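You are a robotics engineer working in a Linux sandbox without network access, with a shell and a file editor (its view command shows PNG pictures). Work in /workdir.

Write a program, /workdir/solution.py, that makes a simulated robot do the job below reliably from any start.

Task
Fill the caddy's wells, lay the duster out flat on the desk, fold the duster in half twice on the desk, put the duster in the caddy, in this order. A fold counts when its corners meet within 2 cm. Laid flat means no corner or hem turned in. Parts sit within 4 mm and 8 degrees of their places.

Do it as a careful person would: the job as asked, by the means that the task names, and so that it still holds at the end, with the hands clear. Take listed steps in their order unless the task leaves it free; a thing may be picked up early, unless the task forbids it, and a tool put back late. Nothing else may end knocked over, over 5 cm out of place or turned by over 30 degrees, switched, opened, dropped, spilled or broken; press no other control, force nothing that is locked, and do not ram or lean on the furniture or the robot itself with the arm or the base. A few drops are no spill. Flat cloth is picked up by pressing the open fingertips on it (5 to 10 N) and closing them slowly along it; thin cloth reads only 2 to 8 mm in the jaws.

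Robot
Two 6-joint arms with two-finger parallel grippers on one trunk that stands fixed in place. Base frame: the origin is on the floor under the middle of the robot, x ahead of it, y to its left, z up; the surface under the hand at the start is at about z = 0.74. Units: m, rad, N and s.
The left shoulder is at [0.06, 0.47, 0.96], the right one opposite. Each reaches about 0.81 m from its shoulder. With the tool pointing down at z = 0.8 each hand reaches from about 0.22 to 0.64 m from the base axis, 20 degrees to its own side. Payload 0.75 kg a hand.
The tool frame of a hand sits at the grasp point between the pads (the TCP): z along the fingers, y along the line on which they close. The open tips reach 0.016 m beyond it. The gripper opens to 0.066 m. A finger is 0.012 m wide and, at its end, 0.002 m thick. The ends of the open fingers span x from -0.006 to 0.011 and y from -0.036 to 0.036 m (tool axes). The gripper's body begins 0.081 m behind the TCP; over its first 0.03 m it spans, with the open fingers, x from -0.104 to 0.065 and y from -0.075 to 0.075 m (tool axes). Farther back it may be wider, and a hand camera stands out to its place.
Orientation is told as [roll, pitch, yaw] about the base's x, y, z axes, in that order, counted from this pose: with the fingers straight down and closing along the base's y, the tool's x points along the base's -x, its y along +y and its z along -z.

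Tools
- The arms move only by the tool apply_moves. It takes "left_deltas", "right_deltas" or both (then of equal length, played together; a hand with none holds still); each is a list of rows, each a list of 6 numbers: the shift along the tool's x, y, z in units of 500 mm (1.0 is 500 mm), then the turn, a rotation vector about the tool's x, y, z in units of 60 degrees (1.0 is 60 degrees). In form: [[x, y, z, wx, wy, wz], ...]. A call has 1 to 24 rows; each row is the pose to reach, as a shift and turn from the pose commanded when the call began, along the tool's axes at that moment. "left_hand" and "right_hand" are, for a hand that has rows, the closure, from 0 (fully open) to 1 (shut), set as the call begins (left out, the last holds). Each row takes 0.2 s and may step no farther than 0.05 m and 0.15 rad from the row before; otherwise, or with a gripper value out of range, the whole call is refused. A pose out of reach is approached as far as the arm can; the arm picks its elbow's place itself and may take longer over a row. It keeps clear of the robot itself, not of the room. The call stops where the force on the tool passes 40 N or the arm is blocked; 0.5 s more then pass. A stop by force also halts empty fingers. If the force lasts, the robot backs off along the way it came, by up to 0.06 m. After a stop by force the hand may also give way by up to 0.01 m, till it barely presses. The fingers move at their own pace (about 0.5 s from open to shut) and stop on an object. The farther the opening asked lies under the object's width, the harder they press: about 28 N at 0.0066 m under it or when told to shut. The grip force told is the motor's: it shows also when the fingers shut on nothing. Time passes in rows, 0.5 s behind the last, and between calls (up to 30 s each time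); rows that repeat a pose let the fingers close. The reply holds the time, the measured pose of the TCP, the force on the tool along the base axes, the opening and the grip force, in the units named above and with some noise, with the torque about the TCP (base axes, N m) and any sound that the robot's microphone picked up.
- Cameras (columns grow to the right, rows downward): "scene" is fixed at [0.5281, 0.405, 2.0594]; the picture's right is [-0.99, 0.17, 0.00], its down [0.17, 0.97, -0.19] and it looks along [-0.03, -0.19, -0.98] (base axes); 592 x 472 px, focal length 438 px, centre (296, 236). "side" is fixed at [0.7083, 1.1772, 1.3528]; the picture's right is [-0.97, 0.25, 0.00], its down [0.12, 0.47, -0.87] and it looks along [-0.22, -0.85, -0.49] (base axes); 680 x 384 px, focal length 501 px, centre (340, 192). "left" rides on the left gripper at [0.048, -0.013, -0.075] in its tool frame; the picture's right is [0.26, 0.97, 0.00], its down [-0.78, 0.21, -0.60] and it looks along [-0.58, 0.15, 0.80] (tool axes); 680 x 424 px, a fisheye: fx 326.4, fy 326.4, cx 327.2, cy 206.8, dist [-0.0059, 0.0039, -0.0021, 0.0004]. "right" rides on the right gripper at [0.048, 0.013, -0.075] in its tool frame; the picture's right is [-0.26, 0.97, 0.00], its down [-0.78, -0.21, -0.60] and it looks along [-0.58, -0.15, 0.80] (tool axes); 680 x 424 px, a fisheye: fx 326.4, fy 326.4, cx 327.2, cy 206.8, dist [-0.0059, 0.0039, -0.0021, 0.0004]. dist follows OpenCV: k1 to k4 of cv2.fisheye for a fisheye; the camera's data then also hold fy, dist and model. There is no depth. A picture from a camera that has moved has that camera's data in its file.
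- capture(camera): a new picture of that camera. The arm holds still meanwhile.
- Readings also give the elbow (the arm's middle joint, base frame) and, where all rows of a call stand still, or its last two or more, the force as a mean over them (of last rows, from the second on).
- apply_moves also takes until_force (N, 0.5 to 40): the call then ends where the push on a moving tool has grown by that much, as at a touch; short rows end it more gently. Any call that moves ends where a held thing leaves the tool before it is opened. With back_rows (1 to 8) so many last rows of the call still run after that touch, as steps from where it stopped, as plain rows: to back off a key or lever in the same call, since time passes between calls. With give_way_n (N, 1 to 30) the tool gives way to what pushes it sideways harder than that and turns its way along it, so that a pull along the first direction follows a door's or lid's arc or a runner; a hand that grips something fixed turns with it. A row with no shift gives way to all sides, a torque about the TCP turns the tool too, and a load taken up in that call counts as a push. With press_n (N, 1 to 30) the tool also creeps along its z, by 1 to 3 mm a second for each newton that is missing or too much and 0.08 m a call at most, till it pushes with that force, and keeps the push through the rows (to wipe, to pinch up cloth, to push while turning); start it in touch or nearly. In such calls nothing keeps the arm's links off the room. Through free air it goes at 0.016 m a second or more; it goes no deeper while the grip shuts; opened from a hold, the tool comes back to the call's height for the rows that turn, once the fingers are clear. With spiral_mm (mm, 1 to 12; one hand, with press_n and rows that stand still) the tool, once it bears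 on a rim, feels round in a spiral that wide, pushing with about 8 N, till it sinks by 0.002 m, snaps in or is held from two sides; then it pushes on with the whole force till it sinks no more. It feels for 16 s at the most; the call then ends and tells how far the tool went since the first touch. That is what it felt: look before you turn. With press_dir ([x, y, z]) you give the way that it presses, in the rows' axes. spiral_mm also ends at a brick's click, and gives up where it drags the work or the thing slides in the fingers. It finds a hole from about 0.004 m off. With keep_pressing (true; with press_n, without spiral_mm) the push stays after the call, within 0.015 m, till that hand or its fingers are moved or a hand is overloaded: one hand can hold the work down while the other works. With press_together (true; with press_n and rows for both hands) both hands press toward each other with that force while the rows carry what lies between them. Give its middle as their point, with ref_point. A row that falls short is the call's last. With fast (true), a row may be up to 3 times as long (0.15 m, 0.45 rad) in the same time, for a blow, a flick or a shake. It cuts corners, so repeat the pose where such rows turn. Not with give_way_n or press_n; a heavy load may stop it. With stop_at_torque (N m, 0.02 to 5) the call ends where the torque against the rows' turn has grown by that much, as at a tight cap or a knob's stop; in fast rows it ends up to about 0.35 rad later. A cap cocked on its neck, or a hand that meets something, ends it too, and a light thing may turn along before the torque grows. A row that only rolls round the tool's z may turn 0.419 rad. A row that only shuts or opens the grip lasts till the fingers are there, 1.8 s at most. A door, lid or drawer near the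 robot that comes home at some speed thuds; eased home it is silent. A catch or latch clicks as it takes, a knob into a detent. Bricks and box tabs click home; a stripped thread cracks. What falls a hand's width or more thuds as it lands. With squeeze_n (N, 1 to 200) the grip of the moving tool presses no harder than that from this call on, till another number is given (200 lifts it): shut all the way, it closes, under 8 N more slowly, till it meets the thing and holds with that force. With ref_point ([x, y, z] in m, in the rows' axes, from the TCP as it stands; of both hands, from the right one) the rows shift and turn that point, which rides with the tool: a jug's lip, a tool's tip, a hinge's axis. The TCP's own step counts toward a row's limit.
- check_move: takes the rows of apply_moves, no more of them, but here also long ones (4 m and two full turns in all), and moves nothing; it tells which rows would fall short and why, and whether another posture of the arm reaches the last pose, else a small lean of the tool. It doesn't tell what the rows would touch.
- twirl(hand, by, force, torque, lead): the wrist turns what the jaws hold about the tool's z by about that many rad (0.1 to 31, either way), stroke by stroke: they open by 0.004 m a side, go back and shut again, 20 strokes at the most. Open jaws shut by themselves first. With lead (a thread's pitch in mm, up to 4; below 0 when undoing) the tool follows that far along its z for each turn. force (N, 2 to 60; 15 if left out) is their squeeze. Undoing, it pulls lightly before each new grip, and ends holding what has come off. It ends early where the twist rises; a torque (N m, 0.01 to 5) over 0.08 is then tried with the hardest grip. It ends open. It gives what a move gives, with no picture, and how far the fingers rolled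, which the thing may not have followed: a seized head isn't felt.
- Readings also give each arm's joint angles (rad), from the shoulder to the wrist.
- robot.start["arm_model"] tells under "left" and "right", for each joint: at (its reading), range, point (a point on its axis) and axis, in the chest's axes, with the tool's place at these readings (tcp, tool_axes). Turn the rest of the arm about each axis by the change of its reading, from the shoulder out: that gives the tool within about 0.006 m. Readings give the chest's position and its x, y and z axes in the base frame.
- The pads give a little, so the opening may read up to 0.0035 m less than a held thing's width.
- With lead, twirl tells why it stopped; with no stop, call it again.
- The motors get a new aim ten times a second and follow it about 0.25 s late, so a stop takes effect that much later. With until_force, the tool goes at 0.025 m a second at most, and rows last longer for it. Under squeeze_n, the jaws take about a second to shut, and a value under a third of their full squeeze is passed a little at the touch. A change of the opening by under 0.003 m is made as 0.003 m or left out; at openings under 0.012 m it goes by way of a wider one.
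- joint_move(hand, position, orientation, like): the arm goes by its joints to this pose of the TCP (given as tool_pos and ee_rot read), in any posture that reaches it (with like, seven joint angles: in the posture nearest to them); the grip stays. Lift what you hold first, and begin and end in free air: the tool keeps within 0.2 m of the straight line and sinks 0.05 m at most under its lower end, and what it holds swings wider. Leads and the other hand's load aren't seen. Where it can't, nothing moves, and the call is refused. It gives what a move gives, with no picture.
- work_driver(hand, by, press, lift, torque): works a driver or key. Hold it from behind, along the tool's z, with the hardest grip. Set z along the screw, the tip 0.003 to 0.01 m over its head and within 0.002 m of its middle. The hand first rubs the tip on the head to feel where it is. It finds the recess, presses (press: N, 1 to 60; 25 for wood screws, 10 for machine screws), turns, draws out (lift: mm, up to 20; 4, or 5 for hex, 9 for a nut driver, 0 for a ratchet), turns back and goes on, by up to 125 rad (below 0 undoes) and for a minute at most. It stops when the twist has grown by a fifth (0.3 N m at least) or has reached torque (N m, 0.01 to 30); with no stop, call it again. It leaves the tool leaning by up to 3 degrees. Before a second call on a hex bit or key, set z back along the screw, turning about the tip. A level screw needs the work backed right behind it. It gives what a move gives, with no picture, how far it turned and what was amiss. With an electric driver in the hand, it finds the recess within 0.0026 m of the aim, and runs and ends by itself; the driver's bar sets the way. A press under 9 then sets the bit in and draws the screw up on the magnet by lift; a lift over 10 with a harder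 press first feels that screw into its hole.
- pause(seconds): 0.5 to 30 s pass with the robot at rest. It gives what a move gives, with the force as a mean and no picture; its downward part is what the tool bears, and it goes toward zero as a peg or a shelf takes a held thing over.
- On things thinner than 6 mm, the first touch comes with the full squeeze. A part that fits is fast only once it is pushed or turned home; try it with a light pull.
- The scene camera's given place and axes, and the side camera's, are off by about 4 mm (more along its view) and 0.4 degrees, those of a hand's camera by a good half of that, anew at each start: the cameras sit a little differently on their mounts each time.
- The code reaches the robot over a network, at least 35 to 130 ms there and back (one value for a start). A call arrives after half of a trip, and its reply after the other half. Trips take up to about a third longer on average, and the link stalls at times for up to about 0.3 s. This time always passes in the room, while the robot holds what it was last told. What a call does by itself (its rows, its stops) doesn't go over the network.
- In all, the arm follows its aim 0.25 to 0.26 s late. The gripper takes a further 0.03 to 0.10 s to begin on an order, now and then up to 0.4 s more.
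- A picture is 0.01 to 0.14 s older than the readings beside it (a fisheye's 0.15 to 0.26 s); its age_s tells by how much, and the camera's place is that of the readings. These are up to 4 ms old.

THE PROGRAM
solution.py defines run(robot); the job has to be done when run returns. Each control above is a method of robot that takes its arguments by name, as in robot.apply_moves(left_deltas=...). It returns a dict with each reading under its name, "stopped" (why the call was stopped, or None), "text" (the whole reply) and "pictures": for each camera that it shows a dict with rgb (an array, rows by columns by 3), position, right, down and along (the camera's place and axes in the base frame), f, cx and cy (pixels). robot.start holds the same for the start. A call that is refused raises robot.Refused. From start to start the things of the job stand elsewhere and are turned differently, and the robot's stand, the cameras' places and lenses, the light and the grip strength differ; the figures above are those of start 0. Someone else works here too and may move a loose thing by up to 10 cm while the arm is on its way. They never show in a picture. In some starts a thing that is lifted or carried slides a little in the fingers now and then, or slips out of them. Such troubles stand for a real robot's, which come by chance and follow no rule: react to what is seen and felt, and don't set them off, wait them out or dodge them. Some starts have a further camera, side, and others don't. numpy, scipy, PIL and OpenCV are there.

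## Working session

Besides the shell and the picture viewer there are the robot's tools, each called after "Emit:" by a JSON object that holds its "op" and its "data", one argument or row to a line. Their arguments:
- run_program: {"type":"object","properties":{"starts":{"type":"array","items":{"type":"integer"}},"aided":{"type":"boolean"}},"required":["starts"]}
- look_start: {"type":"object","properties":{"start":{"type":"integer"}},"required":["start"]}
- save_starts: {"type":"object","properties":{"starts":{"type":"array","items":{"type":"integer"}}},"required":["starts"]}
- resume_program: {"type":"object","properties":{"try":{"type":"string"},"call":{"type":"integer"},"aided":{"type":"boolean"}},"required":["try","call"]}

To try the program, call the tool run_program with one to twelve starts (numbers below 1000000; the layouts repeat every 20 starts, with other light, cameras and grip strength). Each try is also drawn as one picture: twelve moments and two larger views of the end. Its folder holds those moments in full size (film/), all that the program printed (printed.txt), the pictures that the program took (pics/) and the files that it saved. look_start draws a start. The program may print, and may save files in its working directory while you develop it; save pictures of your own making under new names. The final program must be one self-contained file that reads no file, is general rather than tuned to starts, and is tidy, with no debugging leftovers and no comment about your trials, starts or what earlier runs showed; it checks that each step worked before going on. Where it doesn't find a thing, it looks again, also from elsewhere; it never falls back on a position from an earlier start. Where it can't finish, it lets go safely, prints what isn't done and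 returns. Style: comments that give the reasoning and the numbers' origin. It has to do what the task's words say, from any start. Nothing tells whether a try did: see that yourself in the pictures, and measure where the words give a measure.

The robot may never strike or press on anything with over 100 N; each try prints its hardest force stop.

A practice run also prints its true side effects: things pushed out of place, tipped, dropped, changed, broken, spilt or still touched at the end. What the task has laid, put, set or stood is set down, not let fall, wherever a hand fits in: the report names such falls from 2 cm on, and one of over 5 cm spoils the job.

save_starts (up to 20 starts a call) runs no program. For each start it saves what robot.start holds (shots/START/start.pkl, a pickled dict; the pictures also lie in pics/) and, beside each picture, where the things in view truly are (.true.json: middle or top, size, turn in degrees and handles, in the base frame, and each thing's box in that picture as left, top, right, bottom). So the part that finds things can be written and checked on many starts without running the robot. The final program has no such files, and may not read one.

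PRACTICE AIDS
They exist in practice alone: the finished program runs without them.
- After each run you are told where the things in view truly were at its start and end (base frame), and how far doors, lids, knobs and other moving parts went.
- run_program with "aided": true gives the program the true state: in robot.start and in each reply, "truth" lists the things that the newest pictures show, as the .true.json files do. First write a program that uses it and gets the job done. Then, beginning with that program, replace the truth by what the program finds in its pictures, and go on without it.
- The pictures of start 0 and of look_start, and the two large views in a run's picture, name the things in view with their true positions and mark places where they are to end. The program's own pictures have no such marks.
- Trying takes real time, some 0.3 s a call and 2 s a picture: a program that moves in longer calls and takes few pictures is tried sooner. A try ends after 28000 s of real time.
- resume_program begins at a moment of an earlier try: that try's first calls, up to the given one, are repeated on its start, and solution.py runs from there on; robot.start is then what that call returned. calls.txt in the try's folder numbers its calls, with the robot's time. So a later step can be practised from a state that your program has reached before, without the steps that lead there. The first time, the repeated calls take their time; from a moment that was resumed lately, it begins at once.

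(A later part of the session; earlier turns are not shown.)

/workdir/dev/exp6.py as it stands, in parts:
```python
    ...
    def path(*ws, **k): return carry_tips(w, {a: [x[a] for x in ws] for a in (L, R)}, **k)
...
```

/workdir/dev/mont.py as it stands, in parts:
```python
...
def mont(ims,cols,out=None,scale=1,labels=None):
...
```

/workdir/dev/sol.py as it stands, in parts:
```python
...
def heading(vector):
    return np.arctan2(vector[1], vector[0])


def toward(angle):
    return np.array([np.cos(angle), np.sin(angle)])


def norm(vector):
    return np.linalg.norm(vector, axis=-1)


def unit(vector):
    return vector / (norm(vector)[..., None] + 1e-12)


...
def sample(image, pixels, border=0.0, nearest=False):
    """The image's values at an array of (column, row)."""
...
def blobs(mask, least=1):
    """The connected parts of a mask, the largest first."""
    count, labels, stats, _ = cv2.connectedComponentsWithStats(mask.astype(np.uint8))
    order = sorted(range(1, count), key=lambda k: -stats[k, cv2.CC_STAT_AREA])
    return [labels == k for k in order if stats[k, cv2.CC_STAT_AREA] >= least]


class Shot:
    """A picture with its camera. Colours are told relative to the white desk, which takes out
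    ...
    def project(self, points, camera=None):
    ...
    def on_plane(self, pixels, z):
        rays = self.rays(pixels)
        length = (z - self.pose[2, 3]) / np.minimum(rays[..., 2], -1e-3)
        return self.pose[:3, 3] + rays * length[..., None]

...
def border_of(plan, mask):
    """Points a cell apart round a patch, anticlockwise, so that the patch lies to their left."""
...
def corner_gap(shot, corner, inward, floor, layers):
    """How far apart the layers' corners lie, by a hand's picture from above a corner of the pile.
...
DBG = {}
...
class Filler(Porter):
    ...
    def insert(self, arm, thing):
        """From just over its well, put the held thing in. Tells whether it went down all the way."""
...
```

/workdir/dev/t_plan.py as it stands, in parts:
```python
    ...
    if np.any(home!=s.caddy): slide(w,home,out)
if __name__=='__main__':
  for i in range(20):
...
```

View /tmp/m.png

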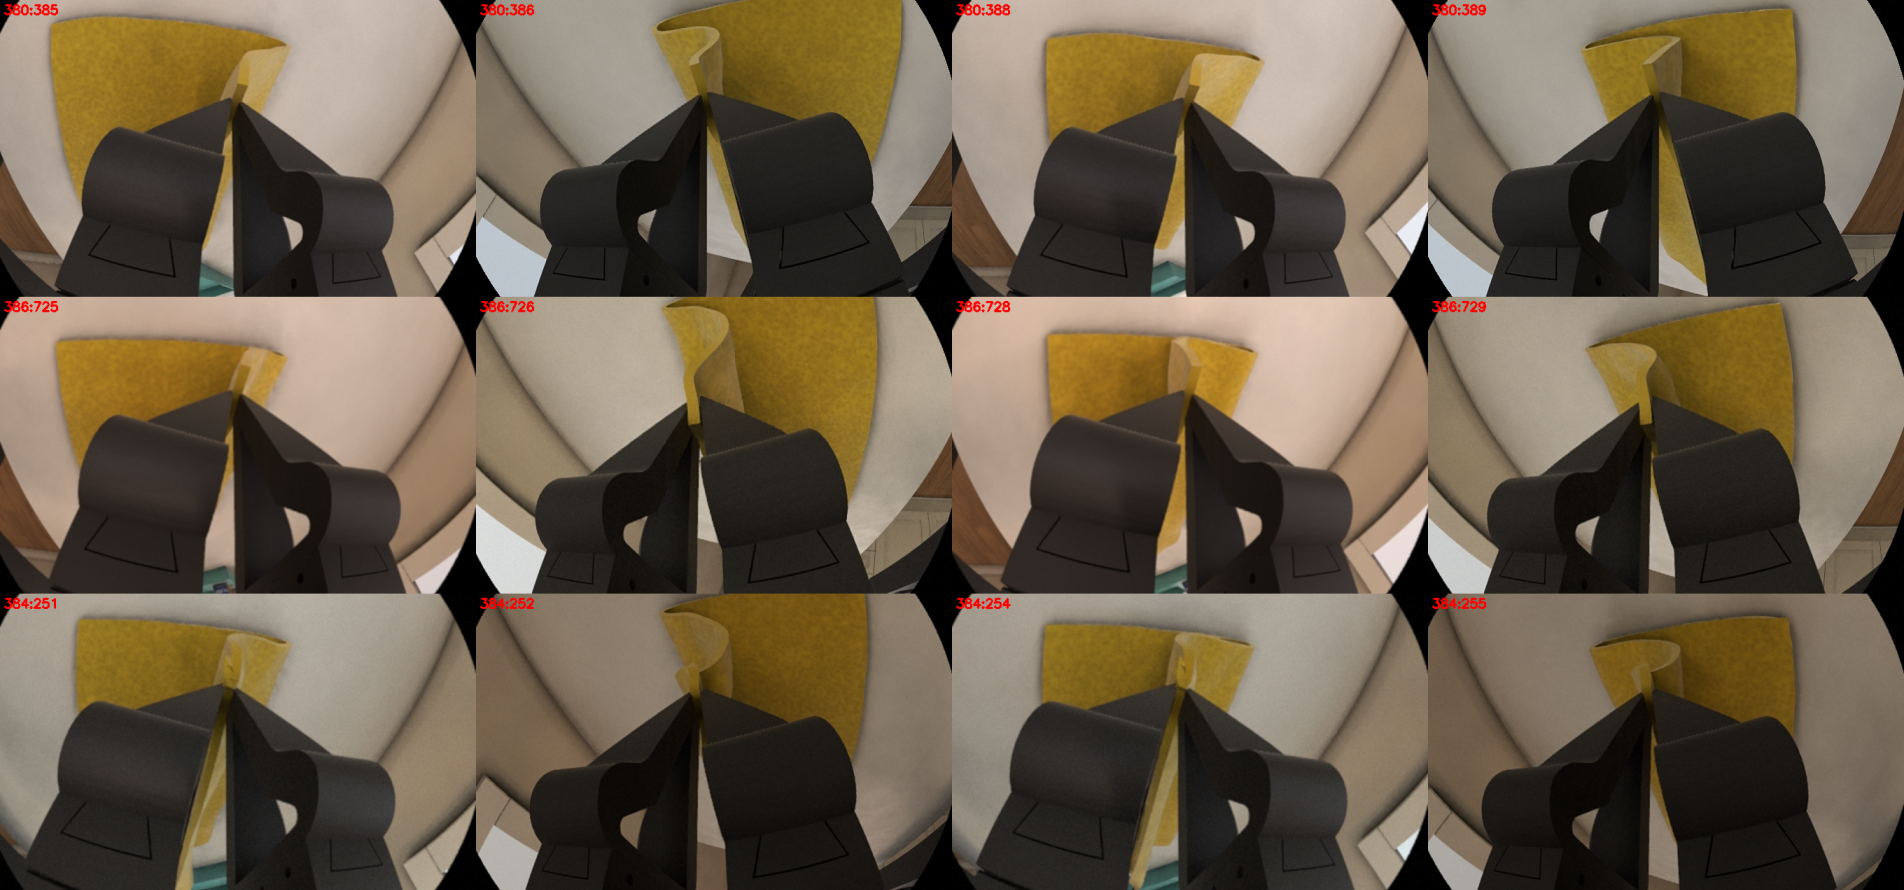

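```bash
cd /workdir; cat dev/t_gap.py; cat dev/t_insp.py | head -40; grep -n "class Shot" -A75 src/30_camera.py; grep -n "def shoot" -A22 src/40_survey.py; grep -n "def gaze" -A16 src/*.py
```

```text
import sys,pickle,numpy as np,cv2
sys.path.insert(0,'/workdir/dev'); import sol; from sol import *; from mont import mont
D=pickle.load(open('/workdir/dev/insp.pkl','rb')); rng=np.random.default_rng(0); S=[]
for j,d in enumerate(D):
    k=np.array(d['duster']['own_corners']); m=k.mean(0); e=np.array(d['pic']['position'])-m; true=norm(k[:,None,:2]-k[:,:2]).max()
    if norm(e[:2])>0.05 or true>.06: continue
    sh=Shot(d['pic'],None); S.append((j,sh,k,m,unit(np.array(d['duster']['centre'][:2])-m[:2]),.745 if k[:,2].min()>.7465 and 'right'==d['cam'] else .74,true))
def test():
    R=[]
    for j,sh,k,m,inw,floor,true in S:
        est=corner_gap(sh,m[:2]-.005*inw,inw,floor,4); R.append((j,true*1000,est*1000,DBG['u']*100))
    R=np.array(R); e=R[:,2]-R[:,1]; print(len(R),'bias %.1f mad %.1f sd %.1f'%(np.median(e),1.48*np.median(abs(e-np.median(e))),e.std()),'under3',(e<-3).sum(),'over3',(e>3).sum())
    return R
R=test(); print(' '.join('%d:%.0f/%.0f/u%.0f'%tuple(r) for r in R[np.argsort(R[:,1])]))
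for sol.HID in (.007,.011): test()
import sys,pickle,numpy as np,cv2
sys.path.insert(0,'/workdir/dev'); from sol import *; from mont import mont
D=pickle.load(open('/workdir/dev/insp.pkl','rb')); ims=[];labs=[]
for j in map(int,sys.argv[1:]):
    d=D[j]; k=np.array(d['duster']['own_corners']); k=k[np.argsort(k[:,2])]; sh=Shot(d['pic'],None); m=k.mean(0)
    c=sh.project(m[None])[0].astype(int); rgb=np.asarray(d['pic']['rgb'])[...,::-1]
    crop=cv2.getRectSubPix(np.ascontiguousarray(rgb),(200,200),tuple(map(float,c))); ims.append(cv2.resize(crop,None,fx=2.4,fy=2.4,interpolation=cv2.INTER_CUBIC))
    labs.append('%d '%j+' '.join('%d,%d,%d'%(*((p-m)[:2]*1000).round(),p[2]*1000-740) for p in k))
mont(ims,4,'/tmp/m.png',1,labs)
24:class Shot:
25-    """A picture with its camera. Colours are told relative to the white desk, which takes out
26-    the camera's cast and exposure."""
27-
28-    def __init__(self, data, arm=None):
29-        self.arm = arm
30-        self.joints = arm.joints if arm else None
31-        u, _, vt = np.linalg.svd(np.array([data["right"], data["down"], data["along"]]).T)
32-        self.given = pose(data["position"], u @ vt)
33-        self.pose = self.given              # the Survey puts the true pose here
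34-        self.focus = np.array([data["f"], data.get("fy", data["f"])])
35-        self.centre = np.array([data["cx"], data["cy"]]) - 0.5
36-        self.bend = data["dist"] if data.get("model") == "fisheye" else None
37-        rgb = cv2.GaussianBlur(np.asarray(data["rgb"], np.float32), (0, 0), 0.8) + 3
38-        self.colour = rgb / self.desk_colour(rgb)
39-        red, green, blue = cv2.split(self.colour)
40-        self.light = green
41-        self.white = np.minimum(np.minimum(red, green), blue)
42-        self.teal_depth = green - red
43-        self.teal = (green - red) / (green + red)
44-        self.yellow = (green - blue) / (green + blue)
45-        self.teal_light = np.where(cv2.erode(self.teal, disc(1)) > 0.12, green, np.nan).astype(np.float32)
46-        # The robot is near black and without hue, as is the border of a fisheye's picture.
47-        most = np.maximum(np.maximum(red, green), blue)
48-        black = ((most < 0.42) & (most - self.white < 0.02 + 0.16 * most)).astype(np.uint8)
49-        black = cv2.morphologyEx(black, cv2.MORPH_OPEN, disc(3 if arm else 2))
50-        self.hidden = self.robot = cv2.dilate(black, disc(3 if arm else 2))
51-
52-    def hide(self, things):
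53-        """Take no edges from where these things are in the picture."""
54-        self.hidden = self.robot.copy()
55-        for thing in things:
56-            if thing.pose is not None:
57-                for points, _, inward in thing.outlines(thing.pose, self.pose[:3, 3]):
58-                    if ((points - self.pose[:3, 3]) @ self.pose[:3, 2]).min() > 0:
59-                        cv2.fillPoly(self.hidden, [np.int32(self.project(points - 0.002 * inward))], 1)
60-
61-    def desk_colour(self, rgb):
62-        """Of all that lies where the desk is, the desk has the brightest weakest channel."""
63-        rows, columns = np.mgrid[0:rgb.shape[0]:4, 0:rgb.shape[1]:4]
64-        places = self.on_plane(np.dstack([columns, rows]), DESK_Z)
65-        there = (np.abs(places[..., 0] - 0.55) < 0.35) & (np.abs(places[..., 1] - 0.05) < 0.6)
66-        colours = rgb[::4, ::4][there] if there.sum() > 300 else rgb.reshape(-1, 3)
67-        weakest = colours.min(axis=1)
68-        return np.median(colours[weakest > 0.78 * np.percentile(weakest, 96)], axis=0)
69-
70-    def lens(self, angle):
71-        square = angle * angle
72-        k = self.bend
73-        return 1 + square * (k[0] + square * (k[1] + square * (k[2] + square * k[3])))
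74-
75-    def project(self, points, camera=None):
76-        camera = self.pose if camera is None else camera
77-        seen = (points - camera[:3, 3]) @ camera[:3, :3]
78-        if self.bend is None:
79-            scale = 1 / np.maximum(seen[..., 2], 1e-3)
80-        else:
81-            radius = norm(seen[..., :2]) + 1e-12
82-            angle = np.arctan2(radius, seen[..., 2])
83-            scale = angle * self.lens(np.minimum(angle, 1.6)) / radius
84-        return seen[..., :2] * scale[..., None] * self.focus + self.centre
85-
86-    def rays(self, pixels):
87-        flat = (np.asarray(pixels, float) - self.centre) / self.focus
88-        radius = norm(flat)[..., None] + 1e-12
89-        if self.bend is None:
90-            angle = np.arctan(radius)
91-        else:
92-            angle = radius / self.lens(radius / self.lens(radius))
93-        return np.concatenate([flat / radius * np.sin(angle), np.cos(angle)], -1) @ self.pose[:3, :3].T
94-
95-    def on_plane(self, pixels, z):
96-        rays = self.rays(pixels)
97-        length = (z - self.pose[2, 3]) / np.minimum(rays[..., 2], -1e-3)
98-        return self.pose[:3, 3] + rays * length[..., None]
99-
88:    def shoot(self, arm=None):
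89-        name = arm.name if arm else "scene"
90-        shot = Shot(self.body.robot.capture(camera=name)["pictures"][name], arm)
91-        self.reset("play", 0, [0.0008] * 3 + [0.004] * 3)
92-        shot.pose = self.camera(shot, self.state)
93-        return shot
94-
95-    def sightings(self, shot, state, reach, with_caddy):
96-        """Edge points found in a picture: (part, points in its frame, pixels, normals), and the
97-        share of the caddy's edges in view that was found."""
98-        camera, found, tally = self.camera(shot, state), [], np.zeros(2)
99-        caddy, desk = on_desk(state[self.PARTS["caddy"]]), on_desk(state[self.PARTS["desk"]])
100-        searches = [("desk", desk, DESK_RIM, shot.white, 0.1, reach)]
101-        if with_caddy:
102-            outline = box_outline(CADDY_SIZE, carry(inverse(caddy), camera[:3, 3]), 0.007,
103-                                  0.3 if shot.arm else 0)
104-            # A ratio of colours finds the outline from afar; a difference isn't biased by blur.
105-            image, least = (shot.teal, 0.035) if reach > 3 else (shot.teal_depth, 0.02)
106-            searches.append(("caddy", caddy, outline, image, least, reach))
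107-            # The rims lie about 10 mm from other edges; a wider search would mistake them.
108-            apart = 0.01 * shot.focus[0] / (camera[2, 3] - RIM_Z)
109-            if reach <= max(apart, 6):
110-                searches.append(("caddy", caddy, CADDY_RIMS, shot.teal_light, 0.03, min(reach, apart)))
src/50_worker.py:60:    def gaze(self, arm, eye, target, yaw):
src/50_worker.py-61-        """The tool pose that has its camera at eye and shows target just above the fingers."""
src/50_worker.py-62-        axes = tool_axes(yaw)
src/50_worker.py-63-        free_view = axes @ unit(np.array([-0.3, 0.08 * arm.side, 0.95]))
src/50_worker.py-64-        sight = unit(np.asarray(target) - eye)
src/50_worker.py-65-        axes = turn(unit(np.cross(free_view, sight)) * np.arccos(free_view @ sight)) @ axes
src/50_worker.py-66-        return pose(eye - axes @ self.survey.mounts[arm][:3, 3], axes)
src/50_worker.py-67-
src/50_worker.py-68-    def look(self, arm, target, back, height, yaw, reach=12, with_caddy=False):
src/50_worker.py-69-        """Take a picture of a point with a hand's camera, from so far back toward the shoulder
src/50_worker.py-70-        (more, if the arm needs it) and so high over it. Yaw counts from the arm's own heading."""
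src/50_worker.py-71-        out = heading(np.asarray(target) - arm.shoulder)
src/50_worker.py-72-        for more in np.arange(0, 0.7, 0.02):
src/50_worker.py-73-            eye = target + np.r_[-(back + more) * toward(out), height]
src/50_worker.py-74-            view = self.gaze(arm, eye, target, out + yaw)
src/50_worker.py-75-            if arm.reaches(view):
src/50_worker.py-76-                break
```

```bash
cd /workdir; cat > dev/mk_g.py <<'EOF'
import sys,pickle,glob,re,numpy as np
A=[]
for d in sorted(sum((glob.glob('/workdir/runs/%s_*'%r) for r in sys.argv[1:]),[])):
    txt=open(d+'/printed.txt').read(); log=pickle.load(open(d+'/log.pkl','rb')); cur=None
    for line in txt.splitlines():
        if re.match(r'\d+ +\d+s F1',line): cur=dict(run=d.split('/')[-1],G=[]); A.append(cur)
        for m in re.finditer(r'G(\d+):(\d+)/(\w+)u',line):
            c=int(m[1]); n,k,o=log[c]; assert n=='capture',(d,c,n)
            t=[x for x in o['truth'] if x['name']=='duster'][0]
            cur['G'].append(dict(call=c,cam=k['camera'],pic=o['pictures'][k['camera']],duster=t,true=int(m[2]),est=m[3]))
for a in A:
    if not a['G']: continue
    g=a['G'][0]; k=np.array(g['duster']['own_corners']); o=np.argsort(-k[:,1]); l=o[:2][np.argsort(k[o[:2],2])]; r=o[2:][np.argsort(-k[o[2:],2])]
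    a['I']=[*l,*r]
A=[a for a in A if a['G']]
pickle.dump(A,open('/workdir/dev/g.pkl','wb')); print(len(A),[len(a['G']) for a in A])
EOF
python3 dev/mk_g.py 042
cat > dev/t_g.py <<'EOF'
import sys,pickle,numpy as np,cv2
sys.path.insert(0,'/workdir/dev'); import sol; from sol import *; from mont import mont
A=pickle.load(open('/workdir/dev/g.pkl','rb'))
def args(a,j):
    g=a['G'][j]; k=np.array(g['duster']['own_corners'])[a['I']]; q=np.array(g['duster']['corners'])[:,:2]
    kk=k[:2] if j==0 else k[2:] if j==1 else k
    m=kk[:,:2].mean(0); i=norm(q-m).argmin(); inw=unit(unit(q[[i-1,i-3]]-q[i]).sum(0))
    c=kk[np.argmin(kk[:,:2]@inw),:2]+.002*inw
    return Shot(g['pic'],None),c,inw,.745 if j==3 else .74,2 if j<2 else 4,kk
if __name__=='__main__':
    ims=[];labs=[]
    for n,a in enumerate(A):
        for j in range(2,len(a['G'])):
            sh,c,inw,fl,ly,k=args(a,j); est=corner_gap(sh,c,inw,fl,ly)
            axes=np.array([toward(heading(inw)+s*np.pi/4) for s in (-1,1)]); tz=fl+ly*.0055
            L=DBG['light']; im=cv2.cvtColor(np.uint8(np.clip((L-np.percentile(L,2))/(np.percentile(L,99)-np.percentile(L,2)),0,1)*255),cv2.COLOR_GRAY2BGR)
            pl=DBG['plan']; pix=sh.project(np.dstack([c+pl.xy@axes,np.full(pl.xy.shape[:2],tz)]))
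            rgb=np.asarray(a['G'][j]['pic']['rgb'])[...,::-1]; im=cv2.remap(np.ascontiguousarray(rgb),*np.float32(pix).transpose(2,0,1),cv2.INTER_CUBIC)
            im=cv2.resize(im[30:170,30:170],None,fx=2,fy=2,interpolation=cv2.INTER_CUBIC); P=lambda p:tuple(np.int32(((p+.04)/.0005-30)*2).tolist())
            cv2.circle(im,P(DBG['top']),4,(0,0,255),1)
            for t in DBG['tips']: cv2.circle(im,P(t),3,(255,0,0),1)
            off=DBG['top']-(k[3,:2]-c)@axes.T
            for i,p in enumerate(k): cv2.putText(im,str(i+1),P((p[:2]-c)@axes.T+off+[-.001,.001]),0,.35,(0,0,0),1)
            ims.append(im); labs.append('%d.%d %d/%.0f u%.0f'%(n,j,a['G'][j]['true'],est*1000,DBG['u']*100))
    mont(ims[:28],7,'/tmp/m.png',1,labs[:28]); mont(ims[28:],7,'/tmp/m2.png',1,labs[28:])
EOF
python3 dev/t_g.py
```

```text
34 [4, 3, 4, 4, 4, 4, 2, 4, 3, 4, 2, 3, 4, 4, 4, 2, 3, 2, 4, 3, 4, 4, 3, 4, 4, 4, 4, 4, 2, 4, 4, 3, 3, 4]
```

View /tmp/m.png

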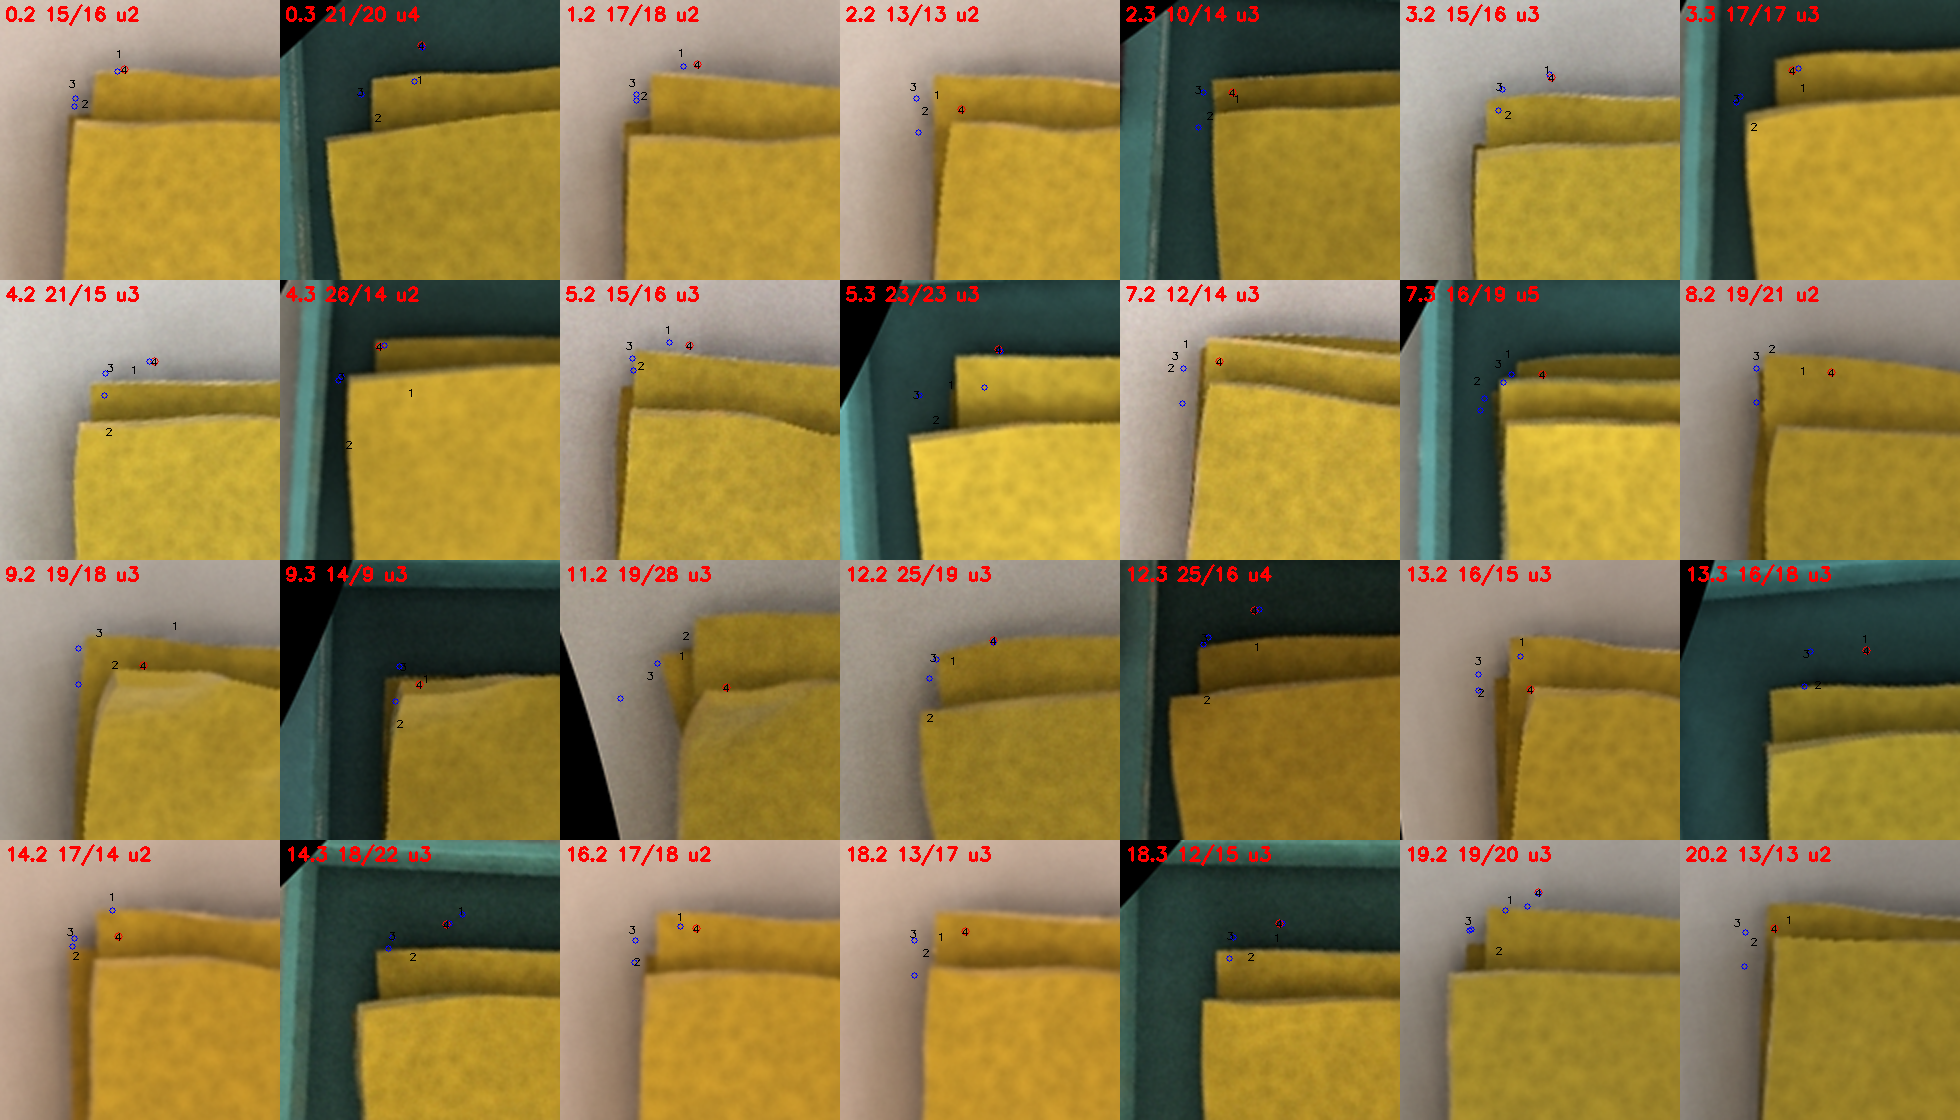

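View /tmp/m2.png

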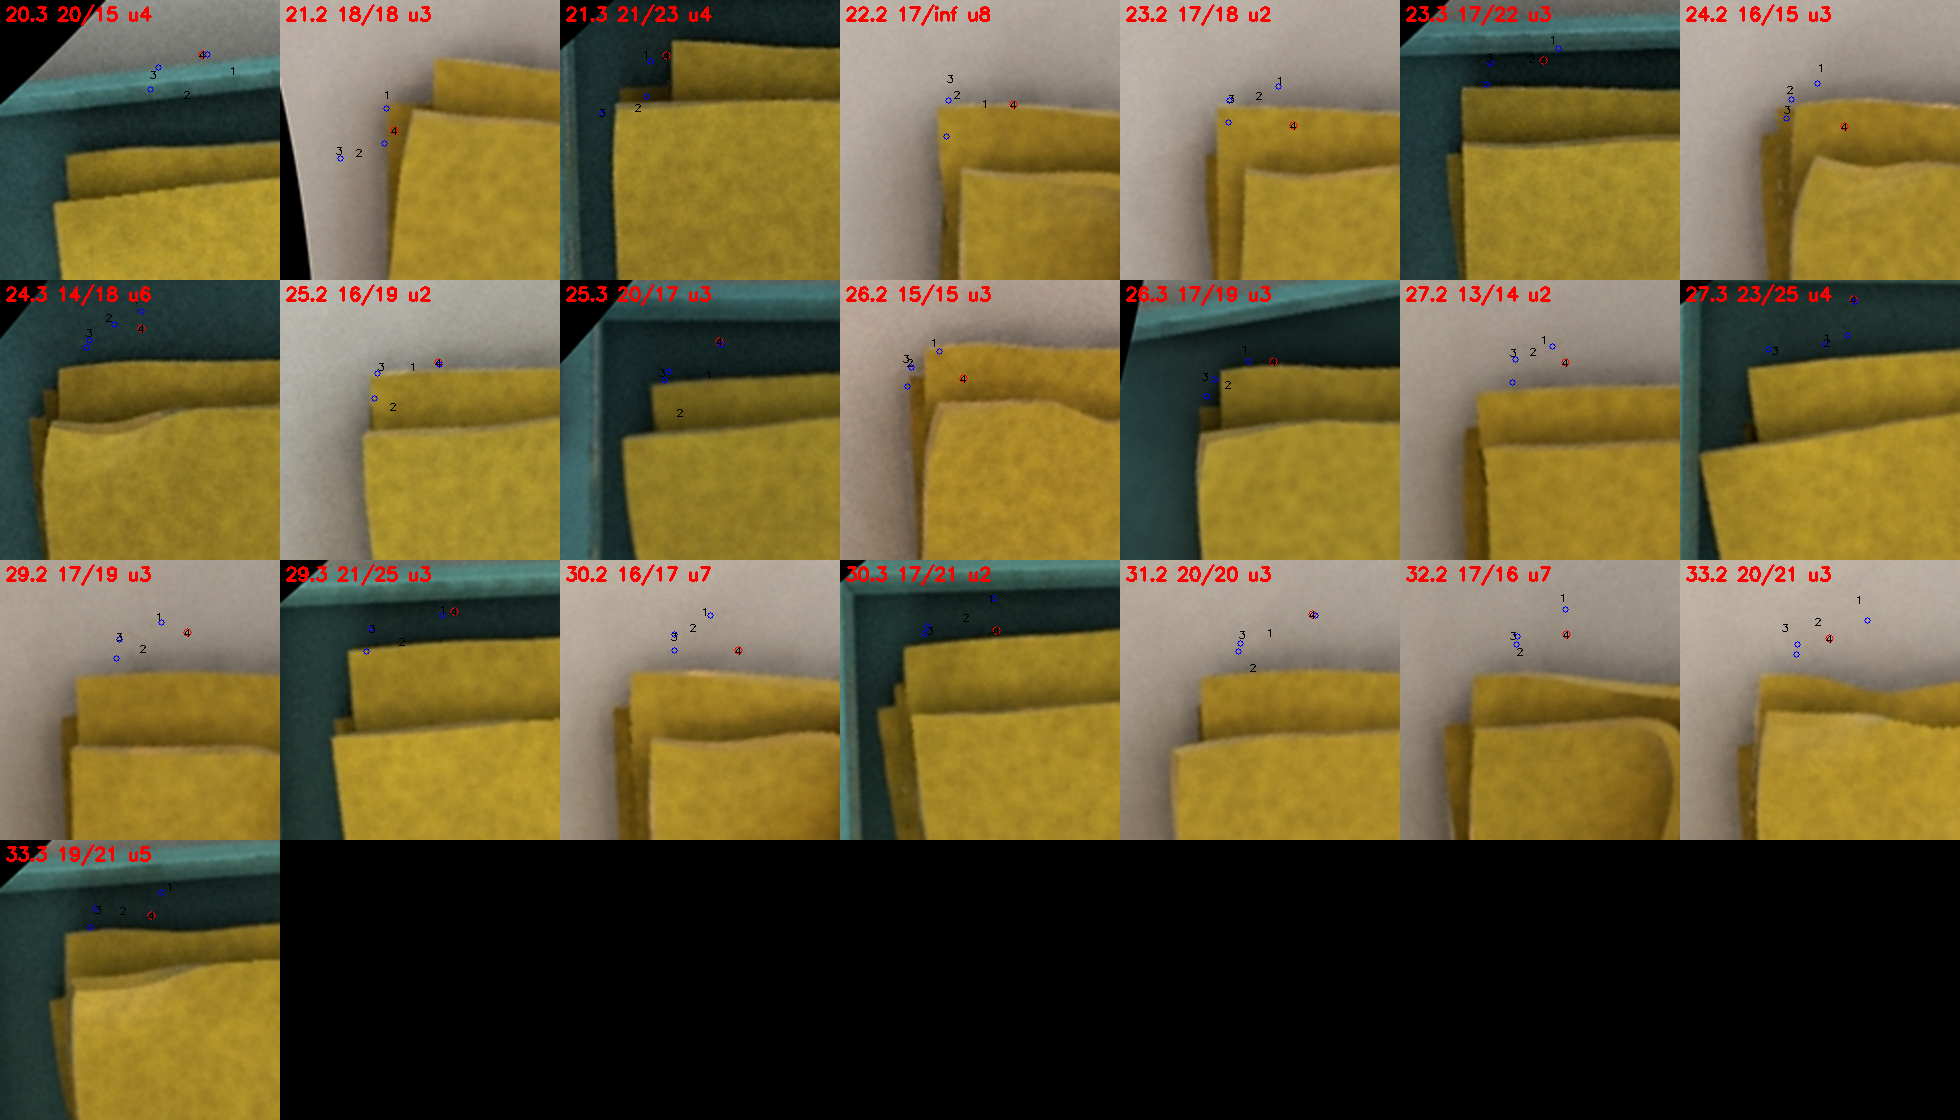

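```bash
cd /workdir; cat > dev/t_g2.py <<'EOF'
import sys; sys.path.insert(0,'/workdir/dev')
from t_g import *
def seen(shot, corner, inward, floor, layers):
    corner_gap(shot,corner,inward,floor,2 if layers==2 else 4.0001)
    axes=np.array([toward(heading(inward) + side * np.pi / 4) for side in (-1, 1)]); top_z=floor+layers*.0055; top=DBG['top']
    low=lambda tip:(shot.on_plane(shot.project(np.r_[corner + tip @ axes, top_z]), floor + 0.008)[:2]-corner)@axes.T
    pl=DBG['plan']; pixels = shot.project(np.dstack([corner + pl.xy @ axes, np.full(pl.xy.shape[:2], top_z)]))
    shown = sample(shot.hidden, pixels, 1, nearest=True) == 0
    cloth = np.clip((sample(np.float32(shot.yellow), pixels) - 0.15) / 0.2, 0, 1) * shown
    pts=border_of(pl,blobs(cloth > 0.5, 0.0004 / pl.cell ** 2)[0])
    return dict(top=top,tips=[low(t) for t in DBG['tips'] if norm(t-top)>.003],pts=np.array([low(p) for p in pts[(pts<.04).all(1)]]),u=DBG['u'],axes=axes)
R=[]
for n,a in enumerate(A):
    r=[]
    for j in range(len(a['G'])):
        sh,c,inw,fl,ly,k=args(a,j); s=seen(sh,c,inw,fl,ly); s['k']=k[:,:2]@s['axes'].T; s['true']=norm(k[:,None,:2]-k[:,:2]).max(); r.append(s)
    R.append(r)
pickle.dump(R,open('/workdir/dev/g2.pkl','wb'))
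f=lambda v:'(%d,%d)'%tuple(np.round(v*1000))
for n,r in enumerate(R):
    print(n,'L',f(r[0]['k'][0]-r[0]['k'][1]),[f(t-r[0]['top']) for t in r[0]['tips']],'R',f(r[1]['k'][1]-r[1]['k'][0]),[f(t-r[1]['top']) for t in r[1]['tips']],*['\n     '+' '.join(f(p-s['k'][3]) for p in s['k'][:3])+' seen '+' '.join(f(t-s['top']) for t in s['tips']) for s in r[2:]])
EOF
python3 dev/t_g2.py
```

```text
0 L (8,-13) ['(7,-13)'] R (-2,-9) ['(0,-8)'] 
     (-1,-4) (-10,8) (-13,3) seen (-13,7) 
     (0,9) (-11,18) (-15,11) seen (-16,12)
1 L (10,-13) ['(9,-12)'] R (-1,-9) ['(0,-7)'] 
     (-4,-3) (-13,8) (-16,5) seen (-16,7) (-3,-1)
2 L (3,-5) ['(3,-5)'] R (4,-9) ['(4,-9)'] 
     (-6,-4) (-9,0) (-12,-6) seen (-12,-4) 
     (1,2) (-6,6) (-8,-1) seen (-9,0)
3 L (7,-12) ['(7,-11)'] R (1,-10) ['(1,-11)'] 
     (-1,-2) (-11,9) (-13,2) seen (-12,3) 
     (3,4) (-9,14) (-14,7) seen (-14,6)
4 L (6,-16) ['(6,-15)'] R (2,-10) ['(2,-9)'] 
     (-5,2) (-11,18) (-11,2) seen (-12,3) 
     (8,11) (-7,24) (-9,7) seen (-11,8)
5 L (5,-9) ['(4,-9)'] R (1,-7) ['(1,-7)'] 
     (-5,-4) (-12,5) (-15,0) seen (-15,2) (-5,-2) 
     (-12,9) (-16,18) (-21,11) seen (-20,11)
6 L (11,0) [] R (17,-13) ['(16,-13)']
7 L (2,-6) ['(3,-5)'] R (3,-7) ['(2,-6)'] 
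     (-8,-5) (-12,2) (-11,-2) seen (-9,1) 
     (-8,-5) (-16,2) (-11,-3) seen (-15,6) (-10,2) (-8,0)
8 L (8,6) [] R (10,-9) ['(10,-8)'] 
     (-7,0) (-15,-6) (-19,-4) seen (-19,-1)
9 L (8,-10) ['(9,-10)'] R (5,-13) ['(5,-12)'] 
     (8,-10) (-7,0) (-11,-8) seen (-17,-4) 
     (2,-1) (-5,10) (-4,-4) seen (-5,-4)
10 L (7,-7) ['(6,-5)'] R (19,-13) ['(18,-11)']
11 L (-2,4) [] R (1,-6) ['(1,-3)'] 
     (-11,-8) (-10,-13) (-19,-3) seen (-27,2) (-17,-7)
12 L (7,-15) ['(8,-14)'] R (3,-6) ['(3,-4)'] 
     (-10,5) (-16,19) (-15,4) seen (-15,5) 
     (1,9) (-12,22) (-13,7) seen (-13,7)
13 L (11,-14) ['(11,-13)'] R (12,-12) ['(12,-11)'] 
     (-2,-12) (-12,1) (-13,-7) seen (-13,-4) (-2,-9) 
     (0,-3) (-12,9) (-15,1) seen (-14,0)
14 L (8,-15) ['(8,-14)'] R (4,-15) ['(5,-14)'] 
     (-2,-10) (-11,5) (-12,-1) seen (-11,0) (-1,-7) 
     (4,-3) (-8,8) (-13,3) seen (-13,3) (6,-3)
15 L (4,3) [] R (21,-14) ['(22,-13)']
16 L (8,-14) ['(8,-13)'] R (3,-12) ['(4,-11)'] 
     (-4,-3) (-15,8) (-16,0) seen (-15,3) (-4,-1)
17 L (14,-1) [] R (25,-17) ['(24,-17)']
18 L (3,-3) ['(4,-3)'] R (2,-9) ['(3,-8)'] 
     (-6,1) (-10,5) (-13,0) seen (-13,2) 
     (0,4) (-7,8) (-12,3) seen (-12,3)
19 L (1,-12) ['(1,-13)'] R (-2,-8) ['(0,-7)'] 
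     (-7,2) (-10,14) (-17,7) seen (-18,9) (-8,4) (-2,3)
20 L (7,-5) ['(8,-6)'] R (7,-10) ['(8,-11)'] 
     (4,-2) (-5,3) (-9,-1) seen (-8,1) 
     (8,4) (-4,10) (-12,5) seen (-10,2)
21 L (7,-15) ['(8,-14)'] R (-7,-12) ['(-6,-12)'] 
     (-2,-9) (-9,6) (-14,5) seen (-14,7) (-1,-7) 
     (-5,0) (-7,13) (-16,14) seen (-18,14) (-5,0)
22 L (8,3) [] R (9,-8) ['(10,-6)'] 
     (-7,0) (-14,-3) (-16,-7) seen (-16,-2)
23 L (6,-6) ['(7,-5)'] R (7,-6) ['(8,-5)'] 
     (-3,-11) (-9,-7) (-16,-7) seen (-16,-7) (-3,-11) 
     (3,-5) (-3,-1) (-14,-1) seen (-14,0) (4,-4)
24 L (5,-5) ['(6,-4)'] R (4,-11) ['(4,-11)'] 
     (-6,-15) (-14,-9) (-14,-4) seen (-13,-7) (-6,-12) 
     (-1,-7) (-8,-3) (-13,1) seen (-14,2) (-8,-2) (0,-6)
25 L (4,-10) ['(5,-9)'] R (3,-8) ['(3,-7)'] 
     (-6,1) (-11,11) (-14,1) seen (-15,2) 
     (-2,8) (-10,18) (-14,8) seen (-13,7)
26 L (5,-6) ['(5,-5)'] R (3,-10) ['(3,-8)'] 
     (-7,-9) (-13,-4) (-14,-5) seen (-14,-3) (-6,-8) 
     (-7,-3) (-11,6) (-17,4) seen (-15,4) (-6,-1)
27 L (3,-3) ['(4,-3)'] R (4,-7) ['(5,-8)'] 
     (-5,-6) (-8,-3) (-13,-3) seen (-12,-2) (-3,-6) 
     (-6,9) (-7,11) (-19,13) seen (-22,12) (-6,10)
28 L (6,-7) ['(7,-7)'] R (20,-15) ['(20,-14)']
29 L (4,-9) ['(5,-9)'] R (1,-6) ['(1,-4)'] 
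     (-7,-4) (-11,4) (-17,1) seen (-17,0) (-6,-4) 
     (-3,0) (-13,7) (-21,4) seen (-22,4) (-2,0)
30 L (1,-4) ['(2,-3)'] R (6,-10) ['(8,-10)'] 
     (-8,-10) (-11,-6) (-16,-3) seen (-16,-5) (-7,-10) 
     (-1,-8) (-7,-3) (-16,0) seen (-18,-1) (0,-9)
31 L (5,-9) ['(5,-10)'] R (-2,-8) ['(0,-7)'] 
     (-10,4) (-15,13) (-17,5) seen (-18,6)
32 L (6,-13) ['(8,-13)'] R (9,-17) ['(10,-17)'] 
     (-1,-9) (-11,4) (-13,0) seen (-12,-1) (1,-8)
33 L (7,-6) ['(8,-5)'] R (4,-9) ['(4,-9)'] 
     (8,-10) (-3,-4) (-11,-3) seen (-8,0) (11,-6) 
     (5,-7) (-7,-1) (-13,-1) seen (-15,-2) (3,-7)
```

```bash
cd /workdir; cat > dev/t_g3.py <<'EOF'
import pickle,numpy as np
norm=lambda v:np.linalg.norm(v,axis=-1)
R=pickle.load(open('/workdir/dev/g2.pkl','rb'))
def gap(P): P=np.array(P); return norm(P[:,None]-P).max()
X=[];Y=[];rows=[]
for n,r in enumerate(R):
    il=max([r[0]['top'][1]-t[1] for t in r[0]['tips']]+[0]); ir=max([t[0]-r[1]['top'][0] for t in r[1]['tips']]+[0])
    sl=max([t[0]-r[0]['top'][0] for t in r[0]['tips']]+[0]); sr=max([r[1]['top'][1]-t[1] for t in r[1]['tips']]+[0])
    for j,s in enumerate(r[2:]):
        T=np.array(s['tips']); k=s['k']
        e0=gap([s['top'],*T]); ests=[e0]+[gap([s['top'],*T,T.min(0)+[a,il*b]]) for a,b in((.003,1),(.002,.9),(.004,1))]
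        rows.append([n+.1*(j+2),s['true']*1000,*np.array(ests)*1000])
        if j==0: X.append([1,il*1000,ir*1000,sl*1000,sr*1000]); Y.append([*((k[2]+k[3]-k[0]-k[1])*500),*(k[3]-k[2])*1000])
rows=np.array(rows); 
for c in range(2,rows.shape[1]):
    e=rows[:,c]-rows[:,1]; print('bias %.1f sd %.1f'%(e.mean(),e.std()),np.sort(e).round(0)[[0,1,2,3,-4,-3,-2,-1]])
print(' '.join('%.1f:%.0f/%.0f'%(r[0],r[1],r[3]) for r in rows[np.argsort(rows[:,3])]))
X=np.array(X);Y=np.array(Y); print(X.mean(0),X.std(0),Y.mean(0),Y.std(0))
for cols,y in(([0,1,2],1),([0,3,4],0),([0,4],2),([0,2],3)):
    w=np.linalg.lstsq(X[:,cols],Y[:,y],rcond=None)[0]; print(y,w.round(2),'res',(Y[:,y]-X[:,cols]@w).std().round(1))
EOF
python3 dev/t_g3.py
```

```text
bias -1.6 sd 3.6 [-12. -11. -10.  -9.   2.   2.   2.   8.]
bias 0.2 sd 2.8 [-9. -5. -4. -3.  4.  7.  7.  8.]
bias -0.0 sd 2.8 [-9. -5. -5. -3.  4.  6.  7.  8.]
bias -0.1 sd 2.8 [-10.  -5.  -4.  -3.   3.   7.   7.   8.]
20.2:13/8 2.3:10/9 7.2:12/9 9.3:14/10 20.3:20/11 18.3:12/12 27.2:13/13 2.2:13/13 18.2:13/13 26.2:15/14 5.2:15/15 24.2:16/15 13.2:16/15 26.3:17/15 14.2:17/16 24.3:14/16 7.3:16/16 22.2:17/16 32.2:17/16 13.3:16/16 3.2:15/17 25.2:16/17 16.2:17/17 29.2:17/17 30.2:16/17 1.2:17/17 23.2:17/18 9.2:19/18 21.2:18/18 33.3:19/18 23.3:17/19 25.3:20/19 30.3:17/19 8.2:19/19 33.2:20/20 4.2:21/20 3.3:17/21 19.2:19/21 14.3:18/21 31.2:20/22 29.3:21/22 12.2:25/22 0.2:15/22 21.3:21/23 12.3:25/23 4.3:26/24 27.3:23/25 5.3:23/26 11.2:19/28 0.3:21/28
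[1.         8.1156252  4.03983302 5.4147132  8.6365083 ] [0.         4.72296948 3.33798105 2.89319891 2.96076514] [ 0.45407112  0.28686813 14.13446736  0.93245821] [2.79252927 4.69587451 2.45707194 4.06835727]
1 [ 3.09 -0.42  0.16] res 4.1
0 [ 3.67 -0.28 -0.2 ] res 2.5
2 [17.65 -0.41] res 2.1
3 [-2.5   0.85] res 2.9
```

```bash
cd /workdir; cat dev/rerun.py; echo ------; cat dev/replay.py; echo -----; sed -n '/def follow/,/def grip/p' src/20_arms.py; sed -n '/def settle/,/^$/p' src/20_arms.py; cat dev/logger.py; cat dev/build.py
```

```text
# run a try's own program against its log, up to a call; gives the Job as it then was
import sys,pickle,importlib.util,io,contextlib,os,numpy as np
np.set_printoptions(precision=3, suppress=True, linewidth=200)
class Stop(BaseException): pass
class Refused(Exception): pass
def rerun(run,upto,hook=None,quiet=True):
    log=pickle.load(open(f'/workdir/runs/{run}/log.pkl','rb'))
    spec=importlib.util.spec_from_file_location('old',f'/workdir/runs/{run}/solution.py'); m=importlib.util.module_from_spec(spec); sys.modules['old']=m; spec.loader.exec_module(m)
    class R:
        start=log[0][2]; i=0
        def __getattr__(s,n):
            def f(**k):
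                s.i+=1
                if s.i>upto: raise Stop
                assert log[s.i][0]==n,(s.i,n,log[s.i][0])
                if 'refused' in log[s.i][2]: raise Refused(log[s.i][2]['refused'])
                return log[s.i][2]
            return f
    R.Refused=Refused; r=R(); jobs=[]
    init=m.Worker.__init__
    def grab(s,*a): init(s,*a); jobs.append(s)
    m.Worker.__init__=grab; m.pickle=type('P',(),dict(dump=lambda *a:None))
    if hook: hook(m,r)
    os.chdir('/tmp')
    try:
        with contextlib.redirect_stdout(io.StringIO()) if quiet else contextlib.nullcontext(): m.run(r)
    except Stop: pass
    return m,jobs[0],log
------
import sys,pickle; sys.path.insert(0,'/workdir/dev')
import numpy as np, sol
np.set_printoptions(precision=3, suppress=True, linewidth=200)
class Replay:
    def __init__(s,run):
        s.log=pickle.load(open(f'/workdir/runs/{run}/log.pkl','rb')); s.start=s.log[0][2]; s.i=0; s.Refused=Exception
    def __getattr__(s,n):
        def f(**k):
            s.i+=1
            while s.log[s.i][0]!=n and n=='capture': s.i+=1
            if s.log[s.i][0]!=n: s.i-=1; return next(o for m,_,o in s.log[s.i::-1] if 'left_tool_pos' in o)
            return s.log[s.i][2]
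        return f
def truths(o): return {t['name']+('_top' if 'top' in t else ''):t for t in o.get('truth',[])}
def shots(run,cams=('scene',),skip=10):
    """calibrate on the first pictures, then yield (call, shot, truth, worker)"""
    r=Replay(run); w=sol.Worker(r); s=w.survey; n=0; T={}; seen={}
    for i,(name,k,o) in enumerate(r.log):
        T=dict(T,**truths(o))
        if 'left_tool_pos' in o: w.body.note(o)
        if name!='capture' or k['camera']=='side': continue
        n+=1; arm={'left':w.left,'right':w.right}.get(k['camera'])
        if n>skip and k['camera'] not in cams: continue
        shot=sol.Shot(o['pictures'][k['camera']],arm); s.reset('play',0,[.0008]*3+[.004]*3); shot.pose=s.camera(shot,s.state)
        if n==1: s.find_desk(shot)
        elif n==2: s.find_caddy(shot)
        elif n<=skip: seen[arm]=s.fit(shot,20 if seen.get(arm) else 45,n<10) or seen.get(arm)
        else: yield i,shot,T,w
-----
    def follow(self, paths, openings=None, rest=0, free=False, **options):
        """Lead the hands through true poses, one a row (None: stay). Tells why it was stopped."""
        length = max(map(len, paths.values())) + rest
        stopped = self.play({arm: arm.commands(path + [None] * (length - len(path)))
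                             for arm, path in paths.items()}, openings, **options)
        if free and not stopped:
            for arm in paths:
                arm.learn()
        return stopped

    def press(self, depths):
        """Lower the commands of hands that rest on something, so that they bear on it harder."""
        aims = {arm: arm.solve(shifted(arm.aim, -UP * depth)) for arm, depth in depths.items()}
        return self.play({arm: [arm.aim_joints if aim is None else aim] * 2
                          for arm, aim in aims.items()})

    def play(self, commands, openings=None, **options):
        """Send rows of joint commands."""
        joints = {arm: [arm.aim_joints] + rows for arm, rows in commands.items()}
        rows = {arm: [] for arm in commands}
        for k in range(max(map(len, commands.values()))):
            # A row may step 0.05 m and 0.15 rad; longer steps are split, for both hands alike.
            for parts in itertools.count(1):
                pieces = {arm: np.linspace(q[k], q[k + 1], parts + 1) for arm, q in joints.items()}
                steps = [gap(arm.forward(a), arm.forward(b))
                         for arm, piece in pieces.items() for a, b in zip(piece, piece[1:])]
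                if np.all(np.array(steps) < [0.048, 0.145]):
                    break
            for arm, piece in pieces.items():
                rows[arm] += list(piece[1:])
        for first in range(0, len(rows[arm]), 24):
            call, aims = dict(options), {}
            for arm in commands:
                aims[arm] = [arm.forward(q) for q in rows[arm][first:first + 24]]
                steps = [inverse(arm.aim) @ aim for aim in aims[arm]]
                call[arm.name + "_deltas"] = [
                    np.r_[s[:3, 3] / 0.5, turn_vector(s[:3, :3]) / (np.pi / 3)].tolist()
                    for s in steps]
                if first == 0 and openings and arm in openings:
                    call[arm.name + "_hand"] = float(np.clip(1 - openings[arm] / FULL_OPENING, 0, 1))
            stopped = self.note(self.robot.apply_moves(**call))
            for arm in commands:
                if stopped:                 # the robot then commands the pose that it reads
                    arm.aim, arm.aim_joints = arm.read, arm.joints
                else:
                    arm.aim, arm.aim_joints = aims[arm][-1], rows[arm][first:first + 24][-1]
            if stopped:
                return stopped
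        return None

    def go(self, targets, step=0.03, **options):
        """Move the hands in straight lines, arriving together."""
        count = max(len(line(arm.pose, target, step)) for arm, target in targets.items())
        return self.follow({arm: line(arm.pose, target, count=count)
                            for arm, target in targets.items()}, **options)

    def settle(self, targets, within=0.001, tries=3, **options):
        """Move in free air, and correct the move until the hands are there."""
        for _ in range(tries):
            stopped = self.go(targets, rest=1, free=True, **options)
            misses = [gap(arm.pose, target) for arm, target in targets.items()]
            if stopped or all(d < within and a < 0.006 + 4 * within for d, a in misses):
                break
        return stopped

    def sink(self, arm, target, by=0.012):
        """Come down to a pose from above. Each joint then turns the same way as the last time, and
        as it will farther down, so that its friction is the same and what learn() took up holds."""
        above = shifted(target, UP * by)
        return self.go({arm: above}) or self.follow({arm: line(above, target, by / 3)}, rest=1, free=True)

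    def grip(self, openings, rows=1, **options):
    def settle(self, targets, within=0.001, tries=3, **options):
        """Move in free air, and correct the move until the hands are there."""
        for _ in range(tries):
            stopped = self.go(targets, rest=1, free=True, **options)
            misses = [gap(arm.pose, target) for arm, target in targets.items()]
            if stopped or all(d < within and a < 0.006 + 4 * within for d, a in misses):
                break
        return stopped

import pickle, time, traceback
np.set_printoptions(precision=3, suppress=True, linewidth=200)
class Logged:
    def __init__(s, r):
        s.r = r; s.start = dict(r.start)
        if 'left_tool_pos' not in s.start: s.start = dict(r.pause(seconds=0.5))
        if 'left' not in s.start.get('pictures', {}):
            caps = [r.capture(camera=c) for c in ('left', 'right', 'scene')]
            s.start['pictures'] = {k: v for c in caps for k, v in c['pictures'].items()}; s.start['pictures']['side'] = None
            s.start['truth'] = [t for c in caps for t in c.get('truth', [])]
        r = type('R', (), dict(start=s.start, Refused=r.Refused)); s.Refused = r.Refused; s.log = [('start', None, r.start)]; s.T = {}; s.t = 0
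        s.see(r.start); s.start_truth = dict(s.T)
    def see(s, o):
        s.t = o.get('t', s.t)
        for t in o.get('truth', []): s.T[t['name'] + ('_top' if 'top' in t else '')] = t
    def __getattr__(s, n):
        def f(**k):
            try: o = getattr(s.r, n)(**k)
            except s.r.Refused as e:
                s.log.append((n, k, {'refused': str(e)})); print('  [call %d refused: %s]' % (len(s.log) - 1, e)); raise
            s.log.append((n, k, o)); s.see(o)
            if o.get('stopped') and 'held thing' not in o['stopped']: print('  [call %d stopped: %s]' % (len(s.log) - 1, o['stopped'][8:70]))
            return o
        return f
def logged(fn):
    def run(robot):
        global LOG
        LOG = Logged(robot); t0 = time.time()
        try: fn(LOG)
        except Exception: print(''.join(traceback.format_exc().splitlines(True)[-1:]), [(f.name, f.lineno) for f in traceback.extract_tb(__import__('sys').exc_info()[2])][1:])
        finally:
            pickle.dump(LOG.log, open('log.pkl', 'wb')); pass
    return run
def say(*a): print('%3d %5.0fs' % (len(LOG.log) - 1, LOG.t), *a)
import sys,glob
src=''.join(open(f).read() for f in sorted(glob.glob('/workdir/src/*.py')))
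open('/workdir/dev/sol.py','w').write(src.rstrip()+'\n')
if len(sys.argv)>1:
    src+='\n'+open('/workdir/dev/logger.py').read()+''.join('\n'+open(f).read() for f in sys.argv[1:])+'\nrun=logged(run)\n'
open('/workdir/solution.py','w').write(src.rstrip()+'\n')
compile(src,'solution.py','exec')
```

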